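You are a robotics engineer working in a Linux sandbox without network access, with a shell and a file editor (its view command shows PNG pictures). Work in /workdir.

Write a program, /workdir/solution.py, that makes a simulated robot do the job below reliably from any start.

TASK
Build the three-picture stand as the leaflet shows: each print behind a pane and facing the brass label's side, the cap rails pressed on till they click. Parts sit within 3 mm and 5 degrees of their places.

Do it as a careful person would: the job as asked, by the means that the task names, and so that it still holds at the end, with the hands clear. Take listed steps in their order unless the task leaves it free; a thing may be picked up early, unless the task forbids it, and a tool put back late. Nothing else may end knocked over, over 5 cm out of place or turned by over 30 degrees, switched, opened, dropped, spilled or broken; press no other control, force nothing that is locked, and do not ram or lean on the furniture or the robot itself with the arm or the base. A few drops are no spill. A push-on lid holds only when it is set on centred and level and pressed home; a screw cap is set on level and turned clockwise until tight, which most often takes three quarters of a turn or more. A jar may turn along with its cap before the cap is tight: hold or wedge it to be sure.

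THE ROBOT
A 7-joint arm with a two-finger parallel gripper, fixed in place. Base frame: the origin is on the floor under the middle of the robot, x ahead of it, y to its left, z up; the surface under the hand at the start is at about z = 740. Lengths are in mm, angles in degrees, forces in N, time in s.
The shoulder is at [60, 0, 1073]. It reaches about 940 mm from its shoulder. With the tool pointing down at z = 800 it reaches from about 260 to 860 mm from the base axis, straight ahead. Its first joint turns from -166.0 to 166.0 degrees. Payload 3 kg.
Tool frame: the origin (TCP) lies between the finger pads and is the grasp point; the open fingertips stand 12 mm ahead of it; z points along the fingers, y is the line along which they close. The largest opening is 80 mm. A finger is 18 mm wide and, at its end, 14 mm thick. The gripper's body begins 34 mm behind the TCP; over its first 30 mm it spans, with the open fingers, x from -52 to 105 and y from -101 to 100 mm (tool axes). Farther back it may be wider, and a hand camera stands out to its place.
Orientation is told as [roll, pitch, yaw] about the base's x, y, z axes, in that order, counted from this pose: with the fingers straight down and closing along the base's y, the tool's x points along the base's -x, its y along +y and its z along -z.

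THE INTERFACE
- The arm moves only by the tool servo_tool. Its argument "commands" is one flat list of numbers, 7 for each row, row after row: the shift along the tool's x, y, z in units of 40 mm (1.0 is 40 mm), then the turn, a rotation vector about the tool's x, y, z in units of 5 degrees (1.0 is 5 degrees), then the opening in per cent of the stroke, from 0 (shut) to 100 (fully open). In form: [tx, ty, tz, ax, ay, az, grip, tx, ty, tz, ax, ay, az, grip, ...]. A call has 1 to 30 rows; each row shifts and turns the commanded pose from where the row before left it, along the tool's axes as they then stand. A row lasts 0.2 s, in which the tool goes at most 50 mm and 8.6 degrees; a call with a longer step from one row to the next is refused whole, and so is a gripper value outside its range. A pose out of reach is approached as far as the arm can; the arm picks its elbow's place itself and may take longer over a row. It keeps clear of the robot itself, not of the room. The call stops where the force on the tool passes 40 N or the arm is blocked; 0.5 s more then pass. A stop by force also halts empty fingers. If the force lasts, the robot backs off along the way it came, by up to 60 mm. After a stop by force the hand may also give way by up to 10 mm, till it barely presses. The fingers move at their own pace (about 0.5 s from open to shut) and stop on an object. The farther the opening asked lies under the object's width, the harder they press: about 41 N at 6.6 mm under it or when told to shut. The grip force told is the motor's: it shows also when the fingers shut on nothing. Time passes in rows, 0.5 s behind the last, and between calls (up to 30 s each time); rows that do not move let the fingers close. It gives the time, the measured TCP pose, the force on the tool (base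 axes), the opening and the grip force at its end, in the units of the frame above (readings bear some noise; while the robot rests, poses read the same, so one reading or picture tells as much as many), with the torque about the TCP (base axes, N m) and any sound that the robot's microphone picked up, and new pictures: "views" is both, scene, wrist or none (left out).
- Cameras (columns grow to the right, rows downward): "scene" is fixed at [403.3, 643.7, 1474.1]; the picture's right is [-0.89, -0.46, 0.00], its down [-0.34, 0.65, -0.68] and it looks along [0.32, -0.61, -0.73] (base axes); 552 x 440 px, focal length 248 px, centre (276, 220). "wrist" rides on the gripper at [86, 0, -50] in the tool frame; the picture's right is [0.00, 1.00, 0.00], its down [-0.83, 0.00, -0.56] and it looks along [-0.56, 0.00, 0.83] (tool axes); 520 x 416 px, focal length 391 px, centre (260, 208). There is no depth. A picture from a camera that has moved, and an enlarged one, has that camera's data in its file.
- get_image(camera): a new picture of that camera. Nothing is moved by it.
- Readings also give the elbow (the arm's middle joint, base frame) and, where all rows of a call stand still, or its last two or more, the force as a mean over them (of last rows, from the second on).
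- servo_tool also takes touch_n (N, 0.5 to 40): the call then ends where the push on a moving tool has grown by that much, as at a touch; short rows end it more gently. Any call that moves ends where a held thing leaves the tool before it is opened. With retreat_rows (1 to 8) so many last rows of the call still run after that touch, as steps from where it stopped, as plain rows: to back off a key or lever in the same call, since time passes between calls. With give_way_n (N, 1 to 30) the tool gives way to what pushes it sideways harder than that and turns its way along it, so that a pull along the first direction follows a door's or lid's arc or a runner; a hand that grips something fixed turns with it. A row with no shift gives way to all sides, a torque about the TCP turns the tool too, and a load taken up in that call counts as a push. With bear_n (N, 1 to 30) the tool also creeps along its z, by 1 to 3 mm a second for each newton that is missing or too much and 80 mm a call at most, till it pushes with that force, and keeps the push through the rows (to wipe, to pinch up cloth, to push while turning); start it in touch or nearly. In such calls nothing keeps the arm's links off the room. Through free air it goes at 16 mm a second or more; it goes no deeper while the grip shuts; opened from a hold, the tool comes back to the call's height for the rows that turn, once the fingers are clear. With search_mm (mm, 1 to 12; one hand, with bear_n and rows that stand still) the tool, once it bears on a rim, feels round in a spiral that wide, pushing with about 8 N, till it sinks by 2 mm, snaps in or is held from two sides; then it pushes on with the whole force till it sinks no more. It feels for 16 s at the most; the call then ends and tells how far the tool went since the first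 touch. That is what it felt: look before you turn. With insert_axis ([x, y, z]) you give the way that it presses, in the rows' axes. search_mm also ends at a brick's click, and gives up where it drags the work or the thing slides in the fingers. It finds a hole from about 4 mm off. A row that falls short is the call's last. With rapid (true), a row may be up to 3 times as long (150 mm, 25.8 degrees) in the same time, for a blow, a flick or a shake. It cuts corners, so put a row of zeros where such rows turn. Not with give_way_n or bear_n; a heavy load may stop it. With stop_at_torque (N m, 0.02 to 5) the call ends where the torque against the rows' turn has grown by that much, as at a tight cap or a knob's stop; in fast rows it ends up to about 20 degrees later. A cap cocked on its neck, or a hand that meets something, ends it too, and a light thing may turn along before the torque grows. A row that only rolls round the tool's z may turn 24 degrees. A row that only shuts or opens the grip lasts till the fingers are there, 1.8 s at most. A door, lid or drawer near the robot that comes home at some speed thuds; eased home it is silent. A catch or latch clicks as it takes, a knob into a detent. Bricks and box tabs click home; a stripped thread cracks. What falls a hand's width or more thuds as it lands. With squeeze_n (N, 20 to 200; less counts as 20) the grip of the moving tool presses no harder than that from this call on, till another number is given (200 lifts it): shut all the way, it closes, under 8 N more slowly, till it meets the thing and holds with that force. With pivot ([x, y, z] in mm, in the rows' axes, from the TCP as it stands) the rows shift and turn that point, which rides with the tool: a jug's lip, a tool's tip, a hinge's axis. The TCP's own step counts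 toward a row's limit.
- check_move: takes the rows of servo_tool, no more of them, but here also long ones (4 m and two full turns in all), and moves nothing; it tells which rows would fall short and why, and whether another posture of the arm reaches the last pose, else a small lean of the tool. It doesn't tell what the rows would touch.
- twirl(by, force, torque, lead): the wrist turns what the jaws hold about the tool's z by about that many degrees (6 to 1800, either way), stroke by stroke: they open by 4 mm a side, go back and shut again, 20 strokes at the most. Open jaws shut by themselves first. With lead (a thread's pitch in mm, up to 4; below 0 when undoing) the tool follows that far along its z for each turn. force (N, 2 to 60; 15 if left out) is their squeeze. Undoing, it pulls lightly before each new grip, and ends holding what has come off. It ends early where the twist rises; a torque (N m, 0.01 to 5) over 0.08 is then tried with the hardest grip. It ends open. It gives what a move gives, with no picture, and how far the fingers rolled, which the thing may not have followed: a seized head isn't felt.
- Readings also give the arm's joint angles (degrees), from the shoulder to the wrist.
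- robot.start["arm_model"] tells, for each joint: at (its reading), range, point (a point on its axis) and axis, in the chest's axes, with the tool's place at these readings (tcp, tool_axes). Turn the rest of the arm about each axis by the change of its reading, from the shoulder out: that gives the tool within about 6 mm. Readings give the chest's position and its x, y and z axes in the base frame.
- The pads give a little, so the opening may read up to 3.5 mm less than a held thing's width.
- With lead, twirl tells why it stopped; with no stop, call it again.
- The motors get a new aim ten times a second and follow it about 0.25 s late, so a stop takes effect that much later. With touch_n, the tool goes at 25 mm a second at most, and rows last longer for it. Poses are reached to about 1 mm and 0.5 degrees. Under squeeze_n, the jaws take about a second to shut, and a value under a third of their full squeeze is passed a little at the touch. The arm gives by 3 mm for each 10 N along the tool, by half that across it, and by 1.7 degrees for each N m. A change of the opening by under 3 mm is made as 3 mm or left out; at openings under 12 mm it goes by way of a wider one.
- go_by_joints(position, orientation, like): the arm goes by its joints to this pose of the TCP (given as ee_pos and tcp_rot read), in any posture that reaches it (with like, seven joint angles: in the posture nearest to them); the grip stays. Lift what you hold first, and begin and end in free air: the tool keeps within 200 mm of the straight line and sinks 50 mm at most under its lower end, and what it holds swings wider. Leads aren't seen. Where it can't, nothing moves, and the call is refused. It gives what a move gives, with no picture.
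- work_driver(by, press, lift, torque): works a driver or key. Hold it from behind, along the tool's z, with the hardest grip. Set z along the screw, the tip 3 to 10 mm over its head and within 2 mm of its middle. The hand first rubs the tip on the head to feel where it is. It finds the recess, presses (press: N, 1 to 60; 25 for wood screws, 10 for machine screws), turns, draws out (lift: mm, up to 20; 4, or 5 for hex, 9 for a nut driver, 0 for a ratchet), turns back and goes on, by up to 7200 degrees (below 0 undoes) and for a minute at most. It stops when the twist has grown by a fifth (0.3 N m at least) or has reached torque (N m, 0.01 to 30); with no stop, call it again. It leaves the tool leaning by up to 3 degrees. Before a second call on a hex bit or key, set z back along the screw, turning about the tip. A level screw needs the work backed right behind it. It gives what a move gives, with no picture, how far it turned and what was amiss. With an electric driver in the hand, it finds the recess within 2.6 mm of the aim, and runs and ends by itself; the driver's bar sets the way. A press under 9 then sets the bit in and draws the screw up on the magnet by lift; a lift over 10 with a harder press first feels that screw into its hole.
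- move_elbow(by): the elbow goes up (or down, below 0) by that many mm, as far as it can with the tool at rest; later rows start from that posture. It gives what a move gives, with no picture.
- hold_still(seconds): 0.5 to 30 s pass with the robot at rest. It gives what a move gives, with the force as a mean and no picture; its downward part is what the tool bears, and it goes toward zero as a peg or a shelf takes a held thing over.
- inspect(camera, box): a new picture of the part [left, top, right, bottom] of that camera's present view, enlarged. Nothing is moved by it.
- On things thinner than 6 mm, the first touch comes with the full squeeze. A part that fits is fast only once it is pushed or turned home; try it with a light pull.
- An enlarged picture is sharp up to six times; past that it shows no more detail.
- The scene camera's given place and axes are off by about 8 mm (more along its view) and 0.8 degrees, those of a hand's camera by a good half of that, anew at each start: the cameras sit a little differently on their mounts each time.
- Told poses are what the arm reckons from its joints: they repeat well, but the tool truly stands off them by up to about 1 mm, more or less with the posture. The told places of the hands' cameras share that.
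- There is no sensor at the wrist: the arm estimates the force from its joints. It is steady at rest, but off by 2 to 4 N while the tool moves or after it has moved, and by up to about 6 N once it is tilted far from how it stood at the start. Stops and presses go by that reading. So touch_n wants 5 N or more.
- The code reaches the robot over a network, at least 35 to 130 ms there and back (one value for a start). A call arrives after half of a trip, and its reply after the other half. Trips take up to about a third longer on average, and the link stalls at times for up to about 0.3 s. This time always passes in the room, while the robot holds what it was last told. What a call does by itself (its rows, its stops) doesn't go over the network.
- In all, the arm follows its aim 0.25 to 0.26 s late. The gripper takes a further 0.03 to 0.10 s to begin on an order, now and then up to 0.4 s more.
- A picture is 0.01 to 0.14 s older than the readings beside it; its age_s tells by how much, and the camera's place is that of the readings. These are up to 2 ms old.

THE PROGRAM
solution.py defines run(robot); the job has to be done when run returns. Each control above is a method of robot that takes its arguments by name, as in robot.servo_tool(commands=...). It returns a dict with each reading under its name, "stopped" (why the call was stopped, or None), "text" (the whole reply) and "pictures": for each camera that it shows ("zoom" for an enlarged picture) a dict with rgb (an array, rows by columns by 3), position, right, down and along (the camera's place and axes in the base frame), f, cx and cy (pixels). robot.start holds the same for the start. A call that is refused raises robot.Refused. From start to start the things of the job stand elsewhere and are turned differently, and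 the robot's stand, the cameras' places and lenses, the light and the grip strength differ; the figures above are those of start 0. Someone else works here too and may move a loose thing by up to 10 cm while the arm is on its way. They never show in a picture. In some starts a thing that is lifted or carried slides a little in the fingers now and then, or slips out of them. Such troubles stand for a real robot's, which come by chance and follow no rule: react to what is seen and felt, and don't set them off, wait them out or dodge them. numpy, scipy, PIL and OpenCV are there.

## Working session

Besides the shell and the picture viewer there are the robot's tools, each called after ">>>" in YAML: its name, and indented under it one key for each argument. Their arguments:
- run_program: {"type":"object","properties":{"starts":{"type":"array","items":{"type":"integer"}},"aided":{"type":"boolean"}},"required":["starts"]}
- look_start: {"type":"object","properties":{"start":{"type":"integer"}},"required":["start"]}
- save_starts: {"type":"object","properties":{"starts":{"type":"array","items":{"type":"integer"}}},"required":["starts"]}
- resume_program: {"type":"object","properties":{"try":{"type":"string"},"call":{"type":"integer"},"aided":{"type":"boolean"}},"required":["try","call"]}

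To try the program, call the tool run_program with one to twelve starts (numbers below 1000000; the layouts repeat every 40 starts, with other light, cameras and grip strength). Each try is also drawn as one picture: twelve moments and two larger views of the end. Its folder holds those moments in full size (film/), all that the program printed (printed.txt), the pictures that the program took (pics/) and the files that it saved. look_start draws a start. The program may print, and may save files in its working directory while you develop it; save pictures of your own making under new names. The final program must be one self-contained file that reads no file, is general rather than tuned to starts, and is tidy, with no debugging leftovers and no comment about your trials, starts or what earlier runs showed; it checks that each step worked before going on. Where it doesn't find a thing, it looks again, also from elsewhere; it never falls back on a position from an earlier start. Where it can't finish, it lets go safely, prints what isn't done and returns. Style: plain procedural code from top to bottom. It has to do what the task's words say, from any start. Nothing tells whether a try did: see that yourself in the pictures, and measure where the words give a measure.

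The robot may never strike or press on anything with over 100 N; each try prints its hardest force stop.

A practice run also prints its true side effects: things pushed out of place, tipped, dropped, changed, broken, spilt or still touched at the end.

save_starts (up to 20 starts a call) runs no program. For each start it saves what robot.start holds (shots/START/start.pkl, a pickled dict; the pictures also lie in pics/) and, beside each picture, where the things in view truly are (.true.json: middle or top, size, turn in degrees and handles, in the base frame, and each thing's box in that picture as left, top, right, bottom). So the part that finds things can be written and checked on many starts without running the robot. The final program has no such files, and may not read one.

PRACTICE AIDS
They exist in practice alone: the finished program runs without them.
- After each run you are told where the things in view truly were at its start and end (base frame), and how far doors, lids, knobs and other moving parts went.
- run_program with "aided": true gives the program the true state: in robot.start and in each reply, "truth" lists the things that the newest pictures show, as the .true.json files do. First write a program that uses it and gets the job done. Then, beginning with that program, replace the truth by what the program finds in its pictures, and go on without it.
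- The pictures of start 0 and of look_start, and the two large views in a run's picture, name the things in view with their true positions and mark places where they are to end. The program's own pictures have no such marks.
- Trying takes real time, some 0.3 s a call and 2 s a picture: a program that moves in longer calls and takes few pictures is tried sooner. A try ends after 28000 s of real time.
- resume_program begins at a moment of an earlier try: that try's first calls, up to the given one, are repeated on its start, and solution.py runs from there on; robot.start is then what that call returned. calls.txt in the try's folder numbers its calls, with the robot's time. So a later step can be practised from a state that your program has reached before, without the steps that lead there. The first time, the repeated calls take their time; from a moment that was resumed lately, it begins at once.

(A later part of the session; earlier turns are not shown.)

```bash
cd /workdir && sed -n 520,981p good_v6.py
```

```text
def flower_colour(pic, u, v):
    """The colour of the flower on the print that stands at u, v."""
    face = plan(pic, logs(pic), pose(u, v - 1, rx=90), np.arange(-34.0, 35), np.arange(30.0, 97)).reshape(-1, 3)
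    face = face[np.isfinite(face[:, 0])]
    light = face.sum(1)
    red, green, blue = (face - np.median(face[light >= np.percentile(light, 60)], 0)).T
    shares = dict(red=np.mean(red - green > 0.5),
                  blue=np.mean((blue - red > 0.4) & (blue >= green)),
                  yellow=np.mean((red - blue > 0.6) & (abs(red - green) < 0.45) & (red > green)))
    colour = max(shares, key=shares.get)
    return colour if shares[colour] > 0.04 else None


def in_groove(u, v):
    """Whether a sheet stands in the groove at u, v: its top edge shows as a bright line."""
    for distance, lean in ((200, -10), (250, 10)):
        travel(viewing(u, 0, 110, distance, -90, lean))
        pic = look([[u + x, 0, SHEET_TOP] for x in (-55, 55)])
        top = plan(pic, logs(pic), pose(u, v, SHEET_TOP), np.arange(-25.0, 26), np.linspace(-3, 3, 25))
        across = np.median(top, 1)
        if (across[9:16].max(0) - np.maximum(across[:6].min(0), across[19:].min(0))).max() > 0.12:
            return True
    return False


def mint_lines(pic):
    """How plainly each pixel lies on a thin mint line, from 0 to 1."""
    colour = ndimage.gaussian_filter(logs(pic), (0.7, 0.7, 0))
    tone, green = colour @ [-0.65, 1, -0.1], colour[..., 1] - colour[..., 0]
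    lines = np.clip((tone - ndimage.grey_opening(tone, 7) - 0.035) / 0.09, 0, 1)
    return np.float32(lines * np.clip((green - np.percentile(green, 90) + 0.25) / 0.15, 0, 1))


def fit_pane(pics):
    """The pose of a lying or leaning pane's foot, and how well its rim shows in the pictures, from 0 to 1.

    Random poses whose rim meets a mint pixel are sifted and scattered, ever more finely.
    """
    random, images, count = np.random.default_rng(0), [mint_lines(pic) for pic in pics], 30000
    plainest = np.argsort(-images[0], axis=None)[random.integers(1500, size=count)]
    lines = rays(pics[0], np.transpose(np.unravel_index(plainest, images[0].shape)[::-1]))
    eye = pics[0]['pose'][:3, 3]
    turns = Rotation.from_euler('xyz', random.normal((90, 0, 0), (25, 8, 500), (count, 3)), degrees=True)
    places = eye + lines * (random.uniform(0, 50, (count, 1)) - eye[2]) / lines[:, 2:]
    places -= turns.apply(random.choice(PANE_RIM, count))
    for spread in np.geomspace(6, 0.15, 24):
        rims = places[:, None] + PANE_RIM @ turns.inv().as_matrix()
        blur = max(0.8, 0.8 * spread)
        seen = [sample(np.minimum(ndimage.gaussian_filter(image, blur) * blur / 0.8, 1), pixels(pic, rims))
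                for pic, image in zip(pics, images)]
        sides = np.nan_to_num(seen).reshape(len(pics), -1, 3, 10).mean(3)
        scores = np.sqrt(sides).mean((0, 2)) ** 2 * (abs(rims[..., 1:] - (-80, 25)) < (280, 42)).all((1, 2))
        best = np.repeat(np.argsort(-scores)[:300], 30)
        steps = random.normal(0, spread, (len(best), 6)) * np.tile(np.linspace(0, 1, 30), 300)[:, None]
        places, turns = places[best] + steps[:, :3], turns[best] * Rotation.from_rotvec(steps[:, 3:], degrees=True)
    T = pose(*places[0], *turns[0].as_euler('xyz', degrees=True))
    return T @ pose(rz=180 * (T[2, 1] > 0)) @ pose(0, 0.8, -50), scores.max()


def view_pane(u, v, z, distance):
    pics = []
    for turn in (-90, -140, -40):
        travel(viewing(u, v, z, distance, turn))
        pics.append(look())
    return fit_pane(pics)


def find_fallen_pane():
    """The pose of a fallen pane's foot; its y points away from the face that is up."""
    for u, v in ((-300, -50), (-120, -100), (-320, -170), (-220, 50), (80, -100)):
        raise_elbow()
        T, score = view_pane(u, v, 15, 350)
        if score > 0.2:
            T, score = view_pane(*at(T, [0, 0, 50]), 250)
            if score > 0.5:
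                return T
    raise Unfinished('the fallen pane was not found')


# ---------------------------------------------------------------- handling

def take(part, G):
    """Come along the fingers to the pose G, grip and lift a little; tell whether the part is held."""
    before = G @ pose(z=-45)
    state.grip = part.opening / 0.8
    if not travel(before):
        return False
    settle(before)
    if go(G, step=5, touch_n=8) or part is FALLEN_PANE and (tool() - G)[2, 3] < 2:
        settle(aimed())
        if abs(grip(0) - part.width) < 1.2 and go(pose(z=25) @ G, step=10) and holding():
            return True
    grip(part.opening)
    go(before)
    return False


def lower(part, G, start):
    """Lower the held part from `start` above the pose G; give the height above G at which it stops."""
    above = pose(z=start) @ G
    if go(pose(z=(above - aimed())[2, 3]) @ aimed(), above, step=20):
        settle(above)
    return feel_down(pose(z=-3) @ G, 13 if part is FALLEN_PANE else 7) - 3


def press_home():
    """Press down; tell whether it clicked."""
    go(pose(z=-20) @ aimed(), step=2, touch_n=30)
    return state.clicked


def seat(part, G, depth, across):
    """Carry the held part to the pose G, where it is `depth` inside its place; tell whether it may be in.

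    If need be the place is felt for, by up to three steps along it and `across` steps to either side.
    A part that slips out of the fingers right over its place can fall into it, which is left to be checked.
    """
    state.clicked = False
    if not (travel(pose(z=depth + 45) @ G, part.carry) and holding()):
        return not holding() and np.hypot(*(tool() - G)[:2, 3]) < 10
    inside, must_click = np.clip(depth / 2, 4, 25), part is CAP and depth > 0
    left = lower(part, G, depth + 45)
    if not holding() or left < inside and (not must_click or press_home()):
        return True
    # A part that has slid in the fingers stops early too; the height of the rim tells by how much.
    rim = max(depth, left, lower(part, pose(y=np.copysign(5, G[1, 3])) @ G, max(left, depth) + 20))
    steps = [(i, j) for i, j in product(range(-3, 4), range(-across, across + 1)) if np.hypot(i / 3, j / across) < 1.15]
    for nudge in sorted(np.multiply(steps, part.nudge), key=np.linalg.norm):
        left = lower(part, pose(*nudge) @ G, rim + 4)
        if not holding() or left < rim - depth + inside and (not must_click or press_home()):
            return True
    return False


def let_go(part):
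    """Open and draw back. A pillar's collar can hang on a pad, so the fingers leave a pillar sideways."""
    grip(part.opening)
    if part is PILLAR:
        go(pose(np.copysign(22, aimed()[0, 3])) @ aimed(), step=8)
    go(aimed() @ pose(z=-45))


def move_part(part, source, target, depth):
    """Take a part at one pose, seat it at another and let go; tell whether it may be there.

    A part that doesn't go in is put back, to be taken afresh.
    """
    if not take(part, source):
        return False
    if seat(part, target, depth, 2):
        let_go(part)
        return True
    if holding():
        if not seat(part, source, 0 if part is CAP else SOCKET_DEPTH, 5) and holding():
            raise Unfinished(f'the {part.name} goes neither into its place nor back')
        let_go(part)
    return False


def stands(part, u, top):
    """Feel with shut fingertips whether a part stands in its place; press a cap rail that hasn't clicked yet."""
    G = hand(u, 0, top + FINGERTIP, yaw_of(aimed()))
    travel(pose(z=35) @ G)
    grip(0)
    if holding():
        raise Unfinished(f'the {part.name} stayed in the fingers')
    height = feel_down(pose(z=-5.5) @ G, 12) - 5.5
    loose = part is CAP and height > -3 and not (state.clicked or press_home())
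    go(pose(z=25) @ G)
    if loose or height > 3:
        raise Unfinished(f'the {part.name} has not gone home')
    return height > -3


# ---------------------------------------------------------------- the steps

def stand_frame(v, slot):
    """The frame is held across its left post, so that its weight can't turn it in the fingers."""
    for _ in range(TRIES):
        u, _ = find_in_holder(FRAME, v)
        source, target = hand(u - 39.5, v, FRAME.held_at, -90), hand(slot - 39.5, 0, FRAME.held_at + SOCKET_FLOOR, -90)
        if move_part(FRAME, source, target, SOCKET_DEPTH) and stands(FRAME, slot + 39.5, TENON_TOP):
            return
    raise Unfinished('the frame could not be brought into its slot')


def leaning_grip(sheet, u, v):
    """Shift, height and lean of a grip that reaches a far sheet with the gripper's body clear.

    It is deep enough and as near the sheet's middle as can be, so that the sheet hangs straight.
    """
    grips = []
    for shift, lean in product((0, 9, 18, 27), range(10, 56 if sheet is PANE else 31, 5)):
        sin, cos = np.sin(np.radians(lean)), np.cos(np.radians(lean))
        z = max(sheet.held_at + 1, 100 - (31 - (37 - shift) * sin) / cos, HOLDER_TOP + 5.5 + 105 * sin - 34 * cos)
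        if z < 93:
            grips.append((max(stretch(hand(u + shift, v, z, 0, lean)), LONGEST_STRETCH), max(z, 84), shift, z, lean))
    return min(grips)[2:]


def bring_nearer(sheet, u, v):
    """Move a sheet that only a leaning hand reaches to the nearest holder of its column."""
    shift, z, lean = leaning_grip(sheet, u, v)
    source, target = hand(u + shift, v, z, 0, lean), hand(sheet.u + shift, ROWS[0], z, 0, lean)
    if not take(sheet, source):
        return False
    go(pose(0, -10, 170 - z) @ source)
    if not (holding() and go(pose(z=170 - z) @ target) and seat(sheet, target, HOLDER_TOP, 5)):
        if holding():
            raise Unfinished(f'the {sheet.name} does not go into the near holder')
        return False
    # A sheet that has swung round in the fingers stands on a corner, and needs room to fall back on its edge.
    if holding() and tool()[2, 3] > z + 12:
        go(pose(-1.3 * shift, 0, 2) @ aimed(), step=6, touch_n=10)
    let_go(sheet)
    return True


def slide_in_sheet(sheet, v, slot=None):
    """A print goes down its colour's rear groove; a pane is let go in the front groove just over the print."""
    for _ in range(TRIES + 1):
        u, pic = find_in_holder(sheet, v)
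        if sheet is PRINT:
            colour = flower_colour(pic, u, v)
            if colour is None:
                continue
            slot = SLOTS[PRINT_COLOURS.index(colour)]
        if stretch(hand(u, v, 130)) > LONGEST_STRETCH - 3:
            v = ROWS[0] if bring_nearer(sheet, u, v) else v
            continue
        target = (hand(slot, GROOVE_V, GROOVE_FLOOR + sheet.held_at) if sheet is PRINT else
                  hand(slot, -GROOVE_V, SHEET_TOP + FINGERTIP + 6))
        depth = POST_TOP + sheet.held_at - target[2, 3]
        if move_part(sheet, hand(u, v, sheet.held_at), target, depth) and in_groove(*target[:2, 3]):
            return
    raise Missing(f'the {sheet.name} could not be brought from its holder into its groove')


def room_for(G, opening, floor):
    """Whether the gripper at the pose G is in reach, above the floor and clear of the holders and the stand."""
    points = np.vstack([area(G @ pose(0, side * (opening / 2 + 8), FINGERTIP), 9, 8) for side in (-1, 1)] +
                       [area(G @ pose(z=-31), 34, 102), area(G @ pose(27, 0, -31), 81, 31)])
    height = points[:, 2]
    return not (height.min() < floor or blocked(points[height < HOLDER_TOP + 1], []) or
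                overlap(points[height < PLINTH_TOP + 1], np.eye(4), 186, 44) or
                overlap(points[height < CAP_TOP + 10], np.eye(4), 155, 17) or
                G[2, 2] > -0.85 or abs(yaw_of(G)) > 140 or stretch(pose(z=30) @ G) > LONGEST_STRETCH)


def edge_grip(T):
    """A grip on the side edges of the fallen pane at the pose T, or None if there is no room for one.

    It tells how far from its foot the pane is held, how the hand leans toward its top, the side (1 if the
    hand's camera is toward the foot, else -1), the tool's pose from that foot, and whether it is firm and high.
    """
    floor = min(0, at(T @ pose(z=50), PANE_RIM)[:, 2].min() - 1) - 1.5
    grips = []
    for length, bite, side, lean in product(range(8, 95, 2), (6, 3, 0), (1, -1), range(-20, 41, 10)):
        held = hand(0, 0, length, -90 * side, (90 - lean) * side) @ pose(z=bite + 1 - FINGERTIP)
        if room_for(T @ held, FALLEN_PANE.opening, floor):
            good = 70 < length < 90 and bite > 3 and lean > -20
            cost = abs(length - 80) / 8 + abs(lean - 30 * good) / 10 - 2 * bite - side - 5 * good
            grips.append(SimpleNamespace(cost=cost, length=length, lean=lean, side=side, held=held, good=good))
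    return min(grips, key=lambda way: way.cost, default=None)


def push_pane(T):
    """Push a fallen pane that can't be gripped up onto what it rests on, by the lowest edge within reach."""
    middle = at(T, [0, 0, 50])
    edges = sorted(at(T, [(-37, 0, 50), (37, 0, 50), (0, 0, 0), (0, 0, 100)]), key=lambda edge: edge[2])
    for edge, turn in product(edges, (0, 180)):
        line = pose(*edge[:2], rz=np.degrees(np.arctan2(*(middle - edge)[1::-1])))
        start, end = (hand(*at(line, [x, 0, FINGERTIP]), yaw_of(line) + turn) for x in (-16, 13))
        if room_for(start, 0, -1) and room_for(end, 0, -1):
            state.grip = 0
            travel(pose(z=35) @ start)
            if feel_down(pose(z=-12) @ start) < 15:
                go(pose(*(end - start)[:3, 3]) @ aimed(), step=4, touch_n=15)
            return go(pose(z=45) @ aimed())
    raise Unfinished('the fingers find no room beside the fallen pane')


def stand_up_pane(way):
    """Turn the held pane upright and stand it in the near holder; tell whether it went in.

    The hand tips as far as it can. For the rest, the pane turns in the fingers with its foot against the holder.
    """
    foot, tilt = pose(PANE.u, ROWS[0] + HOLDER_SIDE + 1, HOLDER_TOP / 2), way.lean - 52
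    arc = [at(foot @ pose(rx=tilt * part), [0, 0, way.length]) for part in np.linspace(1, 0, 8)]
    swing = [pose(*point - arc[0]) @ foot @ pose(rx=tilt) @ way.held for point in arc]
    travel(pose(0, 6, 30) @ swing[0], FALLEN_PANE.carry)
    go(pose(y=6) @ swing[0], *swing, step=4, touch_n=20)
    go(pose(y=20) @ aimed(), step=10)
    # Off the holder, the pads spring back a little.
    held = inv(foot @ pose(y=-3.3, rx=-3)) @ swing[-1]
    return holding() and seat(FALLEN_PANE, pose(PANE.u, ROWS[0]) @ held, HOLDER_TOP, 5)


def recover_pane():
    """Bring a fallen pane back into the near holder. After a poor grip it is laid across two holders first."""
    unturned = hand(-250, -130, FALLEN_PANE.carry)
    for _ in range(2 * TRIES):
        T = find_fallen_pane()
        way = edge_grip(T)
        if way is None:
            push_pane(T)
            continue
        taken = take(FALLEN_PANE, T @ way.held)
        travel(unturned, FALLEN_PANE.carry)
        if taken and way.good:
            if stand_up_pane(way):
                let_go(FALLEN_PANE)
                return travel(unturned)
            if holding():
                raise Unfinished('the fallen pane does not go into the near holder')
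        elif holding():
            middle = pose((PRINT.u + PANE.u) / 2, ROWS[0], HOLDER_TOP + 3, -90, 0, 90 * way.side)
            G = middle @ pose(z=-50) @ way.held
            travel(pose(z=25) @ G)
            feel_down(G)
            let_go(FALLEN_PANE)
        travel(unturned)
    raise Unfinished('the fallen pane could not be picked up')


def slide_in_panes():
    """A pane that has fallen is fetched after the others, when the holders are empty."""
    waiting = list(zip(ROWS, SLOTS))
    for _ in range(len(SLOTS) + TRIES):
        v, slot = waiting.pop(0)
        if v is None:
            recover_pane()
            v = ROWS[0]
        try:
            slide_in_sheet(PANE, v, slot)
        except Missing:
            waiting.append((None, slot))
        if not waiting:
            return
    raise Unfinished('the panes could not be brought into their grooves')


def cap_grip(T):
    return hand(T[0, 3], T[1, 3], CAP.held_at, (yaw_of(T) + 135) % 180 - 135)


def hand_fits(G, caps):
    """Whether the gripper at the pose G stays clear of the frames, and its fingers of all that lies around."""
    body = np.vstack([area(G, 33, 102), area(G @ pose(27), 80, 30)])
    return not (overlap(body, np.eye(4), 155, 14) or blocked(area(G, 11, CAP.opening / 2 + 16), caps))


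def pushes(T, goal):
    """Ways to push a cap rail toward a goal, the best first: where the fingertips start and where they end."""
    du, dv, _ = goal - T[:3, 3]
    for turn, along in product((0, 15, -15, 30, -30), (0, 20, -20, 35, -35)):
        line = pose(*at(T, [along, 0, 0]), rz=np.degrees(np.arctan2(dv, du)) + turn)
        for start in at(line, [[-back, 0, 0] for back in range(0, 120, 2)]):
            if not overlap(area(pose(*start), 18, 13), T, 46, 9):
                yield start, at(line, [30, 0, 0])
                break
    # Where the fingers don't fit behind it, it is slid along to the plinth's end.
    for side in np.copysign(1, T[0, 3]) * np.array([1, -1]):
        u, v, _ = at(T, [-66 * side, 0, 0])
        yield [u, min(v, -56), 0], [120 * side, min(v, -56), 0]


def push_clear(T, caps):
    """Push a cap rail that the hand can't take toward a free spot of the felt, with shut fingertips."""
    def room(spot):
        return min([110] + [np.linalg.norm(spot - C[:3, 3]) for C in caps]) - 0.3 * np.linalg.norm(spot - T[:3, 3])

    state.grip = 0
    for tips in pushes(T, max(([u, -165, 0] for u in range(-140, 141, 20)), key=room)):
        start, end = (hand(u, v, 4.5, -90, 12) @ pose(z=-FINGERTIP) for u, v, _ in tips)
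        if not blocked(area(pose(*tips[0]), 16, 11), [T, *caps]) and travel(pose(z=35) @ start):
            settle(pose(z=35) @ start)
            down = feel_down(start) < 4
            if down:
                go(end, step=5, touch_n=12)
            go(pose(z=35) @ aimed())
            if down:
                return
    raise Unfinished('the fingers find no room beside the cap rail')


def close_frame(slot):
    for _ in range(2 * TRIES):
        T, *others = find_caps(1.25 * slot)
        if not hand_fits(cap_grip(T), others):
            push_clear(T, others)
            continue
        state.grip = CAP.opening / 0.8
        travel(pose(z=45) @ cap_grip(T))
        near, score = match_cap(look(), T, 15)
        if score < 0.42 or np.linalg.norm((near - T)[:2, 3]) > 8:
            continue
        target = hand(slot, 0, POST_TOP + CAP.held_at)
        if move_part(CAP, cap_grip(near), target, TENON_TOP - POST_TOP) and stands(CAP, slot, CAP_TOP):
            return
    raise Unfinished('the cap rail could not be brought onto its frame')


def right_pillar(hole):
    """A pillar can stay leaning in its hole; the fingers centre its knob from two sides to stand it up."""
    G = hand(hole, 0, PILLAR_TOP - 4, -33)
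    state.grip = 42 / 0.8
    travel(pose(z=30) @ G)
    settle(pose(z=30) @ G)
    if feel_down(G) < 3:
        for turn in (-33, 33, -33):
            go(hand(hole, 0, PILLAR_TOP - 4, turn))
            grip(17)
            grip(PILLAR.opening)
    go(pose(z=30) @ aimed())


def stand_pillar(v, hole):
    """The pillar is let go with its pin part way in, so that the gripper's body stays above the cap rails."""
    depth = 8.5
    for _ in range(TRIES):
        u, _ = find_in_holder(PILLAR, v)
        target = hand(hole, 0, PLINTH_TOP - depth + PILLAR.held_at)
        if move_part(PILLAR, hand(u, v, PILLAR.held_at), target, depth) and stands(PILLAR, hole, PILLAR_TOP):
            return right_pillar(hole)
    raise Unfinished('the pillar could not be brought into its hole')


def withdraw():
    """Put down what is still in the fingers and lift the hand clear."""
    if holding():
        travel(hand(0, -150, 255, yaw_of(aimed())), 255)
        feel_down(hand(0, -150, FINGERTIP + 2, yaw_of(aimed())))
        grip(min(state.reply['gripper_width'] + 20, 80))
    travel(hand(0, -150, 255, -45))


def run(robot):
    state.robot, state.reply, state.grip, state.clicked = robot, robot.start, 100, False
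    state.board, state.mount = np.eye(4), pose(86, 0, -50, -34.15, 0, 90)
    state.aim = tool()
    to_do = ['frames', 'prints', 'panes', 'cap rails', 'pillars']
    try:
        state.board = find_board()
        measure_plinth()
        for v, slot in zip(ROWS, SLOTS[::-1]):
            stand_frame(v, slot)
        to_do.remove('frames')
        for v in ROWS:
            slide_in_sheet(PRINT, v)
        to_do.remove('prints')
        slide_in_panes()
        to_do.remove('panes')
        for slot in SLOTS:
            close_frame(slot)
        to_do.remove('cap rails')
        for v, hole in zip(PILLAR_ROWS, HOLES):
            stand_pillar(v, hole)
        print('The stand is built.')
    except (Unfinished, robot.Refused) as trouble:
        print(f'Stopped: {trouble}. Not done: {", ".join(to_do)}.')
    withdraw()
```

>>> run_program:
  starts: [230,231,232,233,234,235,236,237,238,239,240,241]
  aided: false

```text
start 230: the program ran to its end; ended at 579 s after 384 calls; force stops 1, the hardest at 40 N; side effects: none; picture: runs/110_start230/film.png
truly, at the start (base frame, mm): grooved gilt frame middle [719.0, 323.0, 808.0], turned -45.0 degrees; red flower print middle [268.0, 621.0, 799.0], turned -45.0 degrees; acrylic pane middle [268.0, 777.0, 799.0], turned -45.0 degrees; grooved gilt frame middle [641.0, 245.0, 808.0], turned -45.0 degrees; blue flower print middle [190.0, 543.0, 799.0], turned -45.0 degrees; acrylic pane middle [190.0, 699.0, 799.0], turned -45.0 degrees; grooved gilt frame middle [564.0, 168.0, 808.0], turned -45.0 degrees; yellow flower print middle [345.0, 699.0, 799.0], turned -45.0 degrees; acrylic pane middle [112.0, 621.0, 799.0], turned -45.0 degrees; brass pillar middle [776.0, 224.0, 810.0],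 turned -45.0 degrees; brass pillar middle [705.0, 153.0, 810.0], turned -45.0 degrees; cap rail middle [302.0, 457.0, 756.0], turned -41.0 degrees; cap rail middle [390.0, 369.0, 756.0], turned -48.0 degrees; cap rail middle [479.0, 281.0, 756.0], turned -43.0 degrees
truly, at the end (base frame, mm): grooved gilt frame middle [421.0, 544.0, 824.0], turned -45.0 degrees; red flower print middle [422.0, 546.0, 832.0], turned -45.0 degrees; acrylic pane middle [564.0, 398.0, 832.0], turned -45.0 degrees; grooved gilt frame middle [493.0, 472.0, 824.0], turned -45.0 degrees; blue flower print middle [495.0, 473.0, 832.0], turned -45.0 degrees; acrylic pane middle [492.0, 470.0, 832.0], turned -45.0 degrees; grooved gilt frame middle [565.0, 400.0, 824.0], turned -45.0 degrees; yellow flower print middle [567.0, 401.0, 832.0], turned -45.0 degrees; acrylic pane middle [419.0, 543.0, 832.0], turned -45.0 degrees; brass pillar middle [613.0, 352.0, 826.0], turned -45.0 degrees; brass pillar middle [373.0, 592.0, 826.0], turned -45.0 degrees; cap rail middle [421.0, 544.0, 883.0], turned -45.0 degrees; cap rail middle [493.0, 472.0, 883.0], turned -45.0 degrees; cap rail middle [565.0, 400.0, 883.0], turned -45.0 degrees; mantel job board middle [454.0, 433.0, 754.0], turned -45.0 degrees; walnut plinth middle [493.0, 472.0, 764.0], turned -45.0 degrees
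The stand is built.

start 231: the program ran to its end; ended at 661 s after 392 calls; force stops 0; side effects: none; picture: runs/110_start231/film.png
truly, at the start (base frame, mm): grooved gilt frame middle [648.0, 394.0, 808.0], turned -45.0 degrees; red flower print middle [197.0, 692.0, 799.0], turned -45.0 degrees; acrylic pane middle [197.0, 847.0, 799.0], turned -45.0 degrees; grooved gilt frame middle [571.0, 316.0, 808.0], turned -45.0 degrees; blue flower print middle [119.0, 614.0, 799.0], turned -45.0 degrees; acrylic pane middle [119.0, 770.0, 799.0], turned -45.0 degrees; grooved gilt frame middle [493.0, 238.0, 808.0], turned -45.0 degrees; yellow flower print middle [275.0, 770.0, 799.0], turned -45.0 degrees; acrylic pane middle [41.0, 692.0, 799.0], turned -45.0 degrees; brass pillar middle [705.0, 295.0, 810.0], turned -45.0 degrees; brass pillar middle [634.0, 224.0, 810.0], turned -45.0 degrees; cap rail middle [231.0, 528.0, 756.0], turned -41.0 degrees; cap rail middle [320.0, 440.0, 756.0], turned -48.0 degrees; cap rail middle [408.0, 351.0, 756.0], turned -43.0 degrees; mantel job board middle [383.0, 503.0, 754.0], turned -45.0 degrees; walnut plinth middle [422.0, 542.0, 764.0], turned -45.0 degrees
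truly, at the end (base frame, mm): grooved gilt frame middle [350.0, 615.0, 824.0], turned -45.0 degrees; red flower print middle [352.0, 617.0, 832.0], turned -45.0 degrees; acrylic pane middle [493.0, 469.0, 832.0], turned -45.0 degrees; grooved gilt frame middle [422.0, 543.0, 824.0], turned -45.0 degrees; blue flower print middle [424.0, 544.0, 832.0], turned -45.0 degrees; acrylic pane middle [421.0, 541.0, 832.0], turned -45.0 degrees; grooved gilt frame middle [494.0, 471.0, 824.0], turned -45.0 degrees; yellow flower print middle [496.0, 472.0, 832.0], turned -45.0 degrees; acrylic pane middle [348.0, 613.0, 832.0], turned -45.0 degrees; brass pillar middle [542.0, 422.0, 826.0], turned -45.0 degrees; brass pillar middle [302.0, 663.0, 826.0], turned -45.0 degrees; cap rail middle [350.0, 615.0, 883.0], turned -45.0 degrees; cap rail middle [422.0, 543.0, 883.0], turned -45.0 degrees; cap rail middle [494.0, 471.0, 883.0], turned -45.0 degrees; mantel job board middle [383.0, 504.0, 754.0], turned -45.0 degrees; walnut plinth middle [422.0, 543.0, 764.0], turned -45.0 degrees
The stand is built.

start 232: the program ran to its end; ended at 593 s after 382 calls; force stops 0; side effects: none; picture: runs/110_start232/film.png
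truly, at the start (base frame, mm): grooved gilt frame middle [648.0, 394.0, 808.0], turned -45.0 degrees; red flower print middle [197.0, 692.0, 799.0], turned -45.0 degrees; acrylic pane middle [197.0, 847.0, 799.0], turned -45.0 degrees; grooved gilt frame middle [571.0, 316.0, 808.0], turned -45.0 degrees; blue flower print middle [119.0, 614.0, 799.0], turned -45.0 degrees; acrylic pane middle [119.0, 770.0, 799.0], turned -45.0 degrees; grooved gilt frame middle [493.0, 238.0, 808.0], turned -45.0 degrees; yellow flower print middle [275.0, 770.0, 799.0], turned -45.0 degrees; acrylic pane middle [41.0, 692.0, 799.0], turned -45.0 degrees; brass pillar middle [705.0, 295.0, 810.0], turned -45.0 degrees; brass pillar middle [634.0, 224.0, 810.0], turned -45.0 degrees; cap rail middle [231.0, 513.0, 756.0], turned -144.0 degrees; cap rail middle [302.0, 436.0, 756.0], turned 77.0 degrees; cap rail middle [424.0, 342.0, 756.0], turned 58.0 degrees
truly, at the end (base frame, mm): grooved gilt frame middle [350.0, 615.0, 824.0], turned -45.0 degrees; red flower print middle [352.0, 617.0, 832.0], turned -45.0 degrees; acrylic pane middle [493.0, 469.0, 832.0], turned -45.0 degrees; grooved gilt frame middle [422.0, 543.0, 824.0], turned -45.0 degrees; blue flower print middle [424.0, 545.0, 832.0], turned -45.0 degrees; acrylic pane middle [421.0, 542.0, 832.0], turned -45.0 degrees; grooved gilt frame middle [495.0, 470.0, 824.0], turned -45.0 degrees; yellow flower print middle [497.0, 472.0, 832.0], turned -45.0 degrees; acrylic pane middle [349.0, 613.0, 832.0], turned -45.0 degrees; brass pillar middle [542.0, 422.0, 826.0], turned -45.0 degrees; brass pillar middle [302.0, 663.0, 826.0], turned -45.0 degrees; cap rail middle [350.0, 615.0, 883.0], turned -45.0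 degrees; cap rail middle [422.0, 543.0, 883.0], turned 135.0 degrees; cap rail middle [495.0, 470.0, 883.0], turned 135.0 degrees; mantel job board middle [383.0, 504.0, 754.0], turned -45.0 degrees; walnut plinth middle [422.0, 543.0, 764.0], turned -45.0 degrees
The stand is built.

start 233: the program ran to its end; ended at 575 s after 358 calls; force stops 0; side effects: none; picture: runs/110_start233/film.png
truly, at the start (base frame, mm): grooved gilt frame middle [648.0, 394.0, 808.0], turned -45.0 degrees; red flower print middle [197.0, 692.0, 799.0], turned -45.0 degrees; acrylic pane middle [197.0, 847.0, 799.0], turned -45.0 degrees; grooved gilt frame middle [571.0, 316.0, 808.0], turned -45.0 degrees; blue flower print middle [119.0, 614.0, 799.0], turned -45.0 degrees; acrylic pane middle [119.0, 770.0, 799.0], turned -45.0 degrees; grooved gilt frame middle [493.0, 238.0, 808.0], turned -45.0 degrees; yellow flower print middle [275.0, 770.0, 799.0], turned -45.0 degrees; acrylic pane middle [41.0, 692.0, 799.0], turned -45.0 degrees; brass pillar middle [705.0, 295.0, 810.0], turned -45.0 degrees; brass pillar middle [634.0, 224.0, 810.0], turned -45.0 degrees; cap rail middle [221.0, 520.0, 756.0], turned -120.0 degrees; cap rail middle [320.0, 440.0, 756.0], turned -48.0 degrees; cap rail middle [422.0, 356.0, 756.0], turned -2.0 degrees; mantel job board middle [383.0, 503.0, 754.0], turned -45.0 degrees; walnut plinth middle [422.0, 542.0, 764.0], turned -45.0 degrees
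truly, at the end (base frame, mm): grooved gilt frame middle [350.0, 615.0, 824.0], turned -45.0 degrees; red flower print middle [352.0, 617.0, 832.0], turned -45.0 degrees; acrylic pane middle [493.0, 469.0, 832.0], turned -45.0 degrees; grooved gilt frame middle [422.0, 543.0, 824.0], turned -45.0 degrees; blue flower print middle [423.0, 544.0, 832.0], turned -45.0 degrees; acrylic pane middle [420.0, 541.0, 832.0], turned -45.0 degrees; grooved gilt frame middle [495.0, 470.0, 824.0], turned -45.0 degrees; yellow flower print middle [497.0, 472.0, 832.0], turned -45.0 degrees; acrylic pane middle [348.0, 613.0, 832.0], turned -45.0 degrees; brass pillar middle [542.0, 422.0, 826.0], turned -45.0 degrees; brass pillar middle [302.0, 663.0, 826.0], turned -45.0 degrees; cap rail middle [350.0, 615.0, 883.0], turned -45.0 degrees; cap rail middle [422.0, 543.0, 883.0], turned -45.0 degrees; cap rail middle [495.0, 470.0, 883.0], turned -45.0 degrees; mantel job board middle [383.0, 503.0, 754.0], turned -45.0 degrees; walnut plinth middle [422.0, 542.0, 764.0], turned -45.0 degrees
The stand is built.

start 234: the program ran to its end; ended at 555 s after 347 calls; force stops 0; side effects: none; picture: runs/110_start234/film.png
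truly, at the start (base frame, mm): grooved gilt frame middle [684.0, 358.0, 808.0], turned -45.0 degrees; red flower print middle [232.0, 656.0, 799.0], turned -45.0 degrees; acrylic pane middle [232.0, 812.0, 799.0], turned -45.0 degrees; grooved gilt frame middle [606.0, 281.0, 808.0], turned -45.0 degrees; blue flower print middle [154.0, 579.0, 799.0], turned -45.0 degrees; acrylic pane middle [154.0, 734.0, 799.0], turned -45.0 degrees; grooved gilt frame middle [528.0, 203.0, 808.0], turned -45.0 degrees; yellow flower print middle [310.0, 734.0, 799.0], turned -45.0 degrees; acrylic pane middle [77.0, 656.0, 799.0], turned -45.0 degrees; brass pillar middle [740.0, 260.0, 810.0], turned -45.0 degrees; brass pillar middle [670.0, 189.0, 810.0], turned -45.0 degrees; cap rail middle [267.0, 493.0, 756.0], turned -41.0 degrees; cap rail middle [355.0, 404.0, 756.0], turned -48.0 degrees; cap rail middle [443.0, 316.0, 756.0], turned -43.0 degrees; mantel job board middle [419.0, 468.0, 754.0], turned -45.0 degrees
truly, at the end (base frame, mm): grooved gilt frame middle [386.0, 579.0, 824.0], turned -45.0 degrees; red flower print middle [388.0, 581.0, 832.0], turned -45.0 degrees; acrylic pane middle [528.0, 434.0, 832.0], turned -45.0 degrees; grooved gilt frame middle [458.0, 507.0, 824.0], turned -45.0 degrees; blue flower print middle [460.0, 508.0, 832.0], turned -45.0 degrees; acrylic pane middle [456.0, 505.0, 832.0], turned -45.0 degrees; grooved gilt frame middle [530.0, 435.0, 824.0], turned -45.0 degrees; yellow flower print middle [531.0, 437.0, 832.0], turned -45.0 degrees; acrylic pane middle [384.0, 577.0, 832.0], turned -45.0 degrees; brass pillar middle [578.0, 387.0, 826.0], turned -45.0 degrees; brass pillar middle [337.0, 627.0, 826.0], turned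 -45.0 degrees; cap rail middle [386.0, 579.0, 883.0], turned -45.0 degrees; cap rail middle [458.0, 507.0, 883.0], turned -45.0 degrees; cap rail middle [530.0, 435.0, 883.0], turned -45.0 degrees; mantel job board middle [419.0, 468.0, 754.0], turned -45.0 degrees; walnut plinth middle [458.0, 507.0, 764.0], turned -45.0 degrees
The stand is built.

start 235: the program ran to its end; ended at 596 s after 381 calls; force stops 0; side effects: none; picture: runs/110_start235/film.png
truly, at the start (base frame, mm): grooved gilt frame middle [719.0, 394.0, 808.0], turned -45.0 degrees; red flower print middle [268.0, 692.0, 799.0], turned -45.0 degrees; acrylic pane middle [268.0, 847.0, 799.0], turned -45.0 degrees; grooved gilt frame middle [641.0, 316.0, 808.0], turned -45.0 degrees; blue flower print middle [190.0, 614.0, 799.0], turned -45.0 degrees; acrylic pane middle [190.0, 770.0, 799.0], turned -45.0 degrees; grooved gilt frame middle [564.0, 238.0, 808.0], turned -45.0 degrees; yellow flower print middle [345.0, 770.0, 799.0], turned -45.0 degrees; acrylic pane middle [112.0, 692.0, 799.0], turned -45.0 degrees; brass pillar middle [776.0, 295.0, 810.0], turned -45.0 degrees; brass pillar middle [705.0, 224.0, 810.0], turned -45.0 degrees; cap rail middle [302.0, 528.0, 756.0], turned -41.0 degrees; cap rail middle [408.0, 421.0, 756.0], turned -92.0 degrees; cap rail middle [479.0, 351.0, 756.0], turned -43.0 degrees; mantel job board middle [454.0, 503.0, 754.0], turned -45.0 degrees
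truly, at the end (base frame, mm): grooved gilt frame middle [421.0, 615.0, 824.0], turned -45.0 degrees; red flower print middle [423.0, 617.0, 832.0], turned -45.0 degrees; acrylic pane middle [564.0, 469.0, 832.0], turned -45.0 degrees; grooved gilt frame middle [493.0, 542.0, 824.0], turned -45.0 degrees; blue flower print middle [495.0, 544.0, 832.0], turned -45.0 degrees; acrylic pane middle [492.0, 541.0, 832.0], turned -45.0 degrees; grooved gilt frame middle [565.0, 471.0, 824.0], turned -45.0 degrees; yellow flower print middle [567.0, 473.0, 832.0], turned -45.0 degrees; acrylic pane middle [420.0, 613.0, 832.0], turned -45.0 degrees; brass pillar middle [613.0, 422.0, 826.0], turned -45.0 degrees; brass pillar middle [373.0, 663.0, 826.0], turned -45.0 degrees; cap rail middle [421.0, 615.0, 883.0], turned -45.0 degrees; cap rail middle [493.0, 542.0, 883.0], turned -45.0 degrees; cap rail middle [565.0, 471.0, 883.0], turned -45.0 degrees; mantel job board middle [454.0, 504.0, 754.0], turned -45.0 degrees; walnut plinth middle [493.0, 543.0, 764.0], turned -45.0 degrees
The stand is built.

start 236: the program ran to its end; ended at 593 s after 366 calls; force stops 0; side effects: none; picture: runs/110_start236/film.png
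truly, at the start (base frame, mm): grooved gilt frame middle [613.0, 358.0, 808.0], turned -45.0 degrees; red flower print middle [161.0, 656.0, 799.0], turned -45.0 degrees; acrylic pane middle [161.0, 812.0, 799.0], turned -45.0 degrees; grooved gilt frame middle [535.0, 281.0, 808.0], turned -45.0 degrees; blue flower print middle [84.0, 579.0, 799.0], turned -45.0 degrees; acrylic pane middle [84.0, 734.0, 799.0], turned -45.0 degrees; grooved gilt frame middle [458.0, 203.0, 808.0], turned -45.0 degrees; yellow flower print middle [239.0, 734.0, 799.0], turned -45.0 degrees; acrylic pane middle [6.0, 656.0, 799.0], turned -45.0 degrees; brass pillar middle [670.0, 260.0, 810.0], turned -45.0 degrees; brass pillar middle [599.0, 189.0, 810.0], turned -45.0 degrees; cap rail middle [196.0, 493.0, 756.0], turned -41.0 degrees; cap rail middle [284.0, 404.0, 756.0], turned -48.0 degrees; cap rail middle [370.0, 337.0, 756.0], turned -92.0 degrees; walnut plinth middle [387.0, 507.0, 764.0], turned -45.0 degrees; mantel job board middle [348.0, 468.0, 754.0], turned -45.0 degrees
truly, at the end (base frame, mm): grooved gilt frame middle [315.0, 580.0, 824.0], turned -45.0 degrees; red flower print middle [317.0, 581.0, 832.0], turned -45.0 degrees; acrylic pane middle [457.0, 434.0, 832.0], turned -45.0 degrees; grooved gilt frame middle [387.0, 507.0, 824.0], turned -45.0 degrees; blue flower print middle [389.0, 508.0, 832.0], turned -45.0 degrees; acrylic pane middle [385.0, 505.0, 832.0], turned -45.0 degrees; grooved gilt frame middle [459.0, 435.0, 824.0], turned -45.0 degrees; yellow flower print middle [460.0, 438.0, 832.0], turned -45.0 degrees; acrylic pane middle [313.0, 578.0, 832.0], turned -45.0 degrees; brass pillar middle [507.0, 387.0, 826.0], turned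 -45.0 degrees; brass pillar middle [267.0, 627.0, 826.0], turned -45.0 degrees; cap rail middle [315.0, 580.0, 883.0], turned -45.0 degrees; cap rail middle [387.0, 507.0, 883.0], turned -45.0 degrees; cap rail middle [459.0, 435.0, 883.0], turned -45.0 degrees; mantel job board middle [348.0, 468.0, 754.0], turned -45.0 degrees; walnut plinth middle [387.0, 507.0, 764.0], turned -45.0 degrees
The stand is built.

start 237: the program ran to its end; ended at 563 s after 354 calls; force stops 0; side effects: none; picture: runs/110_start237/film.png
truly, at the start (base frame, mm): grooved gilt frame middle [684.0, 358.0, 808.0], turned -45.0 degrees; red flower print middle [232.0, 656.0, 799.0], turned -45.0 degrees; acrylic pane middle [232.0, 812.0, 799.0], turned -45.0 degrees; grooved gilt frame middle [606.0, 281.0, 808.0], turned -45.0 degrees; blue flower print middle [154.0, 579.0, 799.0], turned -45.0 degrees; acrylic pane middle [154.0, 734.0, 799.0], turned -45.0 degrees; grooved gilt frame middle [528.0, 203.0, 808.0], turned -45.0 degrees; yellow flower print middle [310.0, 734.0, 799.0], turned -45.0 degrees; acrylic pane middle [77.0, 656.0, 799.0], turned -45.0 degrees; brass pillar middle [740.0, 260.0, 810.0], turned -45.0 degrees; brass pillar middle [670.0, 189.0, 810.0], turned -45.0 degrees; cap rail middle [272.0, 481.0, 756.0], turned 80.0 degrees; cap rail middle [375.0, 401.0, 756.0], turned -30.0 degrees; cap rail middle [443.0, 316.0, 756.0], turned -43.0 degrees; mantel job board middle [419.0, 468.0, 754.0], turned -45.0 degrees; walnut plinth middle [458.0, 507.0, 764.0], turned -45.0 degrees
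truly, at the end (base frame, mm): grooved gilt frame middle [386.0, 579.0, 824.0], turned -45.0 degrees; red flower print middle [388.0, 581.0, 832.0], turned -45.0 degrees; acrylic pane middle [528.0, 434.0, 832.0], turned -45.0 degrees; grooved gilt frame middle [458.0, 507.0, 824.0], turned -45.0 degrees; blue flower print middle [459.0, 508.0, 832.0], turned -45.0 degrees; acrylic pane middle [456.0, 505.0, 832.0], turned -45.0 degrees; grooved gilt frame middle [530.0, 435.0, 824.0], turned -45.0 degrees; yellow flower print middle [532.0, 437.0, 832.0], turned -45.0 degrees; acrylic pane middle [385.0, 578.0, 832.0], turned -45.0 degrees; brass pillar middle [578.0, 387.0, 826.0], turned -45.0 degrees; brass pillar middle [338.0, 628.0, 826.0], turned -45.0 degrees; cap rail middle [386.0, 579.0, 883.0], turned 135.0 degrees; cap rail middle [458.0, 507.0, 883.0], turned -45.0 degrees; cap rail middle [530.0, 435.0, 883.0], turned -45.0 degrees; mantel job board middle [419.0, 468.0, 754.0], turned -45.0 degrees; walnut plinth middle [458.0, 507.0, 764.0], turned -45.0 degrees
The stand is built.

start 238: the program ran to its end; ended at 541 s after 344 calls; force stops 0; side effects: none; picture: runs/110_start238/film.png
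truly, at the start (base frame, mm): grooved gilt frame middle [578.0, 323.0, 808.0], turned -45.0 degrees; red flower print middle [126.0, 621.0, 799.0], turned -45.0 degrees; acrylic pane middle [126.0, 777.0, 799.0], turned -45.0 degrees; grooved gilt frame middle [500.0, 245.0, 808.0], turned -45.0 degrees; blue flower print middle [48.0, 543.0, 799.0], turned -45.0 degrees; acrylic pane middle [48.0, 699.0, 799.0], turned -45.0 degrees; grooved gilt frame middle [422.0, 168.0, 808.0], turned -45.0 degrees; yellow flower print middle [204.0, 699.0, 799.0], turned -45.0 degrees; acrylic pane middle [-29.0, 621.0, 799.0], turned -45.0 degrees; brass pillar middle [634.0, 224.0, 810.0], turned -45.0 degrees; brass pillar middle [564.0, 153.0, 810.0], turned -45.0 degrees; cap rail middle [145.0, 473.0, 756.0], turned -160.0 degrees; cap rail middle [233.0, 378.0, 756.0], turned 48.0 degrees; cap rail middle [337.0, 281.0, 756.0], turned -43.0 degrees
truly, at the end (base frame, mm): grooved gilt frame middle [279.0, 544.0, 824.0], turned -45.0 degrees; red flower print middle [281.0, 546.0, 832.0], turned -45.0 degrees; acrylic pane middle [423.0, 398.0, 832.0], turned -45.0 degrees; grooved gilt frame middle [352.0, 472.0, 824.0], turned -45.0 degrees; blue flower print middle [353.0, 473.0, 832.0], turned -45.0 degrees; acrylic pane middle [350.0, 470.0, 832.0], turned -45.0 degrees; grooved gilt frame middle [424.0, 399.0, 824.0], turned -45.0 degrees; yellow flower print middle [426.0, 401.0, 832.0], turned -45.0 degrees; acrylic pane middle [278.0, 542.0, 832.0], turned -45.0 degrees; brass pillar middle [472.0, 352.0, 826.0], turned -45.0 degrees; brass pillar middle [232.0, 592.0, 826.0], turned -45.0 degrees; cap rail middle [279.0, 544.0, 883.0], turned -45.0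 degrees; cap rail middle [352.0, 472.0, 883.0], turned 135.0 degrees; cap rail middle [424.0, 399.0, 883.0], turned -45.0 degrees; mantel job board middle [313.0, 433.0, 754.0], turned -45.0 degrees; walnut plinth middle [352.0, 472.0, 764.0], turned -45.0 degrees
The stand is built.

start 239: the program ran to its end; ended at 565 s after 351 calls; force stops 0; side effects: none; picture: runs/110_start239/film.png
truly, at the start (base frame, mm): grooved gilt frame middle [578.0, 323.0, 808.0], turned -45.0 degrees; red flower print middle [126.0, 621.0, 799.0], turned -45.0 degrees; acrylic pane middle [126.0, 777.0, 799.0], turned -45.0 degrees; grooved gilt frame middle [500.0, 245.0, 808.0], turned -45.0 degrees; blue flower print middle [48.0, 543.0, 799.0], turned -45.0 degrees; acrylic pane middle [48.0, 699.0, 799.0], turned -45.0 degrees; grooved gilt frame middle [422.0, 168.0, 808.0], turned -45.0 degrees; yellow flower print middle [204.0, 699.0, 799.0], turned -45.0 degrees; acrylic pane middle [-29.0, 621.0, 799.0], turned -45.0 degrees; brass pillar middle [634.0, 224.0, 810.0], turned -45.0 degrees; brass pillar middle [564.0, 153.0, 810.0], turned -45.0 degrees; cap rail middle [161.0, 457.0, 756.0], turned -41.0 degrees; cap rail middle [250.0, 380.0, 756.0], turned 1.0 degrees; cap rail middle [337.0, 281.0, 756.0], turned -43.0 degrees; mantel job board middle [313.0, 433.0, 754.0], turned -45.0 degrees; walnut plinth middle [351.0, 472.0, 764.0], turned -45.0 degrees
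truly, at the end (base frame, mm): grooved gilt frame middle [279.0, 544.0, 824.0], turned -45.0 degrees; red flower print middle [280.0, 546.0, 832.0], turned -45.0 degrees; acrylic pane middle [422.0, 398.0, 832.0], turned -45.0 degrees; grooved gilt frame middle [351.0, 472.0, 824.0], turned -45.0 degrees; blue flower print middle [353.0, 473.0, 832.0], turned -45.0 degrees; acrylic pane middle [349.0, 470.0, 832.0], turned -45.0 degrees; grooved gilt frame middle [424.0, 400.0, 824.0], turned -45.0 degrees; yellow flower print middle [426.0, 401.0, 832.0], turned -45.0 degrees; acrylic pane middle [277.0, 542.0, 832.0], turned -45.0 degrees; brass pillar middle [472.0, 352.0, 826.0], turned -45.0 degrees; brass pillar middle [231.0, 592.0, 826.0], turned -45.0 degrees; cap rail middle [279.0, 544.0, 883.0], turned -45.0 degrees; cap rail middle [351.0, 472.0, 883.0], turned -45.0 degrees; cap rail middle [424.0, 400.0, 883.0], turned -45.0 degrees; mantel job board middle [313.0, 433.0, 754.0], turned -45.0 degrees; walnut plinth middle [351.0, 472.0, 764.0], turned -45.0 degrees
The stand is built.

start 240: the program ran to its end; ended at 569 s after 363 calls; force stops 0; side effects: none; picture: runs/110_start240/film.png
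truly, at the start (base frame, mm): grooved gilt frame middle [737.0, -180.0, 808.0], turned -90.0 degrees; red flower print middle [628.0, 350.0, 799.0], turned -90.0 degrees; acrylic pane middle [738.0, 460.0, 799.0], turned -90.0 degrees; grooved gilt frame middle [627.0, -180.0, 808.0], turned -90.0 degrees; blue flower print middle [518.0, 350.0, 799.0], turned -90.0 degrees; acrylic pane middle [628.0, 460.0, 799.0], turned -90.0 degrees; grooved gilt frame middle [517.0, -180.0, 808.0], turned -90.0 degrees; yellow flower print middle [738.0, 350.0, 799.0], turned -90.0 degrees; acrylic pane middle [518.0, 460.0, 799.0], turned -90.0 degrees; brass pillar middle [707.0, -290.0, 810.0], turned -90.0 degrees; brass pillar middle [607.0, -290.0, 810.0], turned -90.0 degrees; cap rail middle [528.0, 216.0, 756.0], turned 107.0 degrees; cap rail middle [539.0, 64.0, 756.0], turned 57.0 degrees; cap rail middle [532.0, -58.0, 756.0], turned -38.0 degrees; mantel job board middle [627.0, 85.0, 754.0], turned -90.0 degrees; walnut plinth middle [682.0, 85.0, 764.0], turned -90.0 degrees
truly, at the end (base frame, mm): grooved gilt frame middle [682.0, 187.0, 824.0], turned -90.0 degrees; red flower print middle [685.0, 187.0, 832.0], turned -90.0 degrees; acrylic pane middle [679.0, -17.0, 832.0], turned -90.0 degrees; grooved gilt frame middle [682.0, 85.0, 824.0], turned -90.0 degrees; blue flower print middle [685.0, 85.0, 832.0], turned -90.0 degrees; acrylic pane middle [680.0, 85.0, 832.0], turned -90.0 degrees; grooved gilt frame middle [682.0, -17.0, 824.0], turned -90.0 degrees; yellow flower print middle [684.0, -17.0, 832.0], turned -90.0 degrees; acrylic pane middle [680.0, 187.0, 832.0], turned -90.0 degrees; brass pillar middle [682.0, -85.0, 826.0], turned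 -90.0 degrees; brass pillar middle [682.0, 255.0, 826.0], turned -90.0 degrees; cap rail middle [682.0, 187.0, 883.0], turned 90.0 degrees; cap rail middle [682.0, 85.0, 883.0], turned 90.0 degrees; cap rail middle [682.0, -17.0, 883.0], turned 90.0 degrees; mantel job board middle [627.0, 85.0, 754.0], turned -90.0 degrees; walnut plinth middle [682.0, 85.0, 764.0], turned -90.0 degrees
The stand is built.

start 241: the program ran to its end; ended at 584 s after 364 calls; force stops 0; side effects: none; picture: runs/110_start241/film.png
truly, at the start (base frame, mm): grooved gilt frame middle [719.0, 394.0, 808.0], turned -45.0 degrees; red flower print middle [268.0, 692.0, 799.0], turned -45.0 degrees; acrylic pane middle [268.0, 847.0, 799.0], turned -45.0 degrees; grooved gilt frame middle [641.0, 316.0, 808.0], turned -45.0 degrees; blue flower print middle [190.0, 614.0, 799.0], turned -45.0 degrees; acrylic pane middle [190.0, 770.0, 799.0], turned -45.0 degrees; grooved gilt frame middle [564.0, 238.0, 808.0], turned -45.0 degrees; yellow flower print middle [345.0, 770.0, 799.0], turned -45.0 degrees; acrylic pane middle [112.0, 692.0, 799.0], turned -45.0 degrees; brass pillar middle [776.0, 295.0, 810.0], turned -45.0 degrees; brass pillar middle [705.0, 224.0, 810.0], turned -45.0 degrees; cap rail middle [302.0, 528.0, 756.0], turned -41.0 degrees; cap rail middle [402.0, 408.0, 756.0], turned -141.0 degrees; cap rail middle [479.0, 351.0, 756.0], turned -43.0 degrees
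truly, at the end (base frame, mm): grooved gilt frame middle [421.0, 615.0, 824.0], turned -45.0 degrees; red flower print middle [423.0, 616.0, 832.0], turned -45.0 degrees; acrylic pane middle [563.0, 469.0, 832.0], turned -45.0 degrees; grooved gilt frame middle [493.0, 543.0, 824.0], turned -45.0 degrees; blue flower print middle [495.0, 544.0, 832.0], turned -45.0 degrees; acrylic pane middle [492.0, 541.0, 832.0], turned -45.0 degrees; grooved gilt frame middle [565.0, 470.0, 824.0], turned -45.0 degrees; yellow flower print middle [567.0, 472.0, 832.0], turned -45.0 degrees; acrylic pane middle [419.0, 613.0, 832.0], turned -45.0 degrees; brass pillar middle [613.0, 422.0, 826.0], turned -45.0 degrees; brass pillar middle [372.0, 663.0, 826.0], turned -45.0 degrees; cap rail middle [421.0, 615.0, 883.0], turned -45.0 degrees; cap rail middle [493.0, 543.0, 883.0], turned -45.0 degrees; cap rail middle [565.0, 470.0, 883.0], turned -45.0 degrees; mantel job board middle [454.0, 503.0, 754.0], turned -45.0 degrees; walnut plinth middle [493.0, 542.0, 764.0], turned -45.0 degrees
The stand is built.
```

```bash
cd /workdir && ls runs/110_start230 && grep -n -i -E "stop|thud" runs/110_start230/calls.txt | grep -v "as much as was asked" | head -20; head -c 600 runs/110_start230/calls.txt; ls dev
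```

```text
calls.txt
film
film.png
pics
printed.txt
solution.py
1 0.1 s get_image
2 4.8 s servo_tool
3 5.7 s servo_tool
4 5.8 s get_image
5 7.0 s servo_tool
6 7.9 s servo_tool
7 8.0 s get_image
8 10.5 s servo_tool
9 11.5 s servo_tool
10 11.5 s get_image
11 14.1 s servo_tool
12 15.0 s servo_tool
13 15.1 s get_image
14 19.2 s servo_tool
15 20.2 s servo_tool
16 20.2 s get_image
17 22.2 s servo_tool
18 23.1 s servo_tool
19 23.2 s get_image
20 24.7 s servo_tool
21 25.7 s servo_tool
22 25.8 s get_image
23 27.7 s servo_tool
24 28.6 s servo_tool
25 28.7 s get_image
26 30.4 s servo_tool
27 31.4 s servo_tool
28 31.4 s get_image
29 33.6 s move_elbow
30 37.0 s servo_tbase.py
board.py
cal.py
cal122.py
cal125.py
cal84.py
calx.py
caps.py
chk.py
core.py
cyc.py
drop.py
e1.py
e2.py
e3.py
e4.py
e5.py
fallen.py
foot.py
foot2.py
fp.py
grips.py
grips2.py
hooks.py
inj.py
inj2.py
mint.py
mkcal.py
mkres.py
mktab.py
mont.py
nud.py
off.py
pcyc.py
pdata.py
planview.py
put.py
rec.py
remeas.py
res.py
show.py
tab.py
topdata.py
truth.py
vis.py
x.py
y.py
z.py
```

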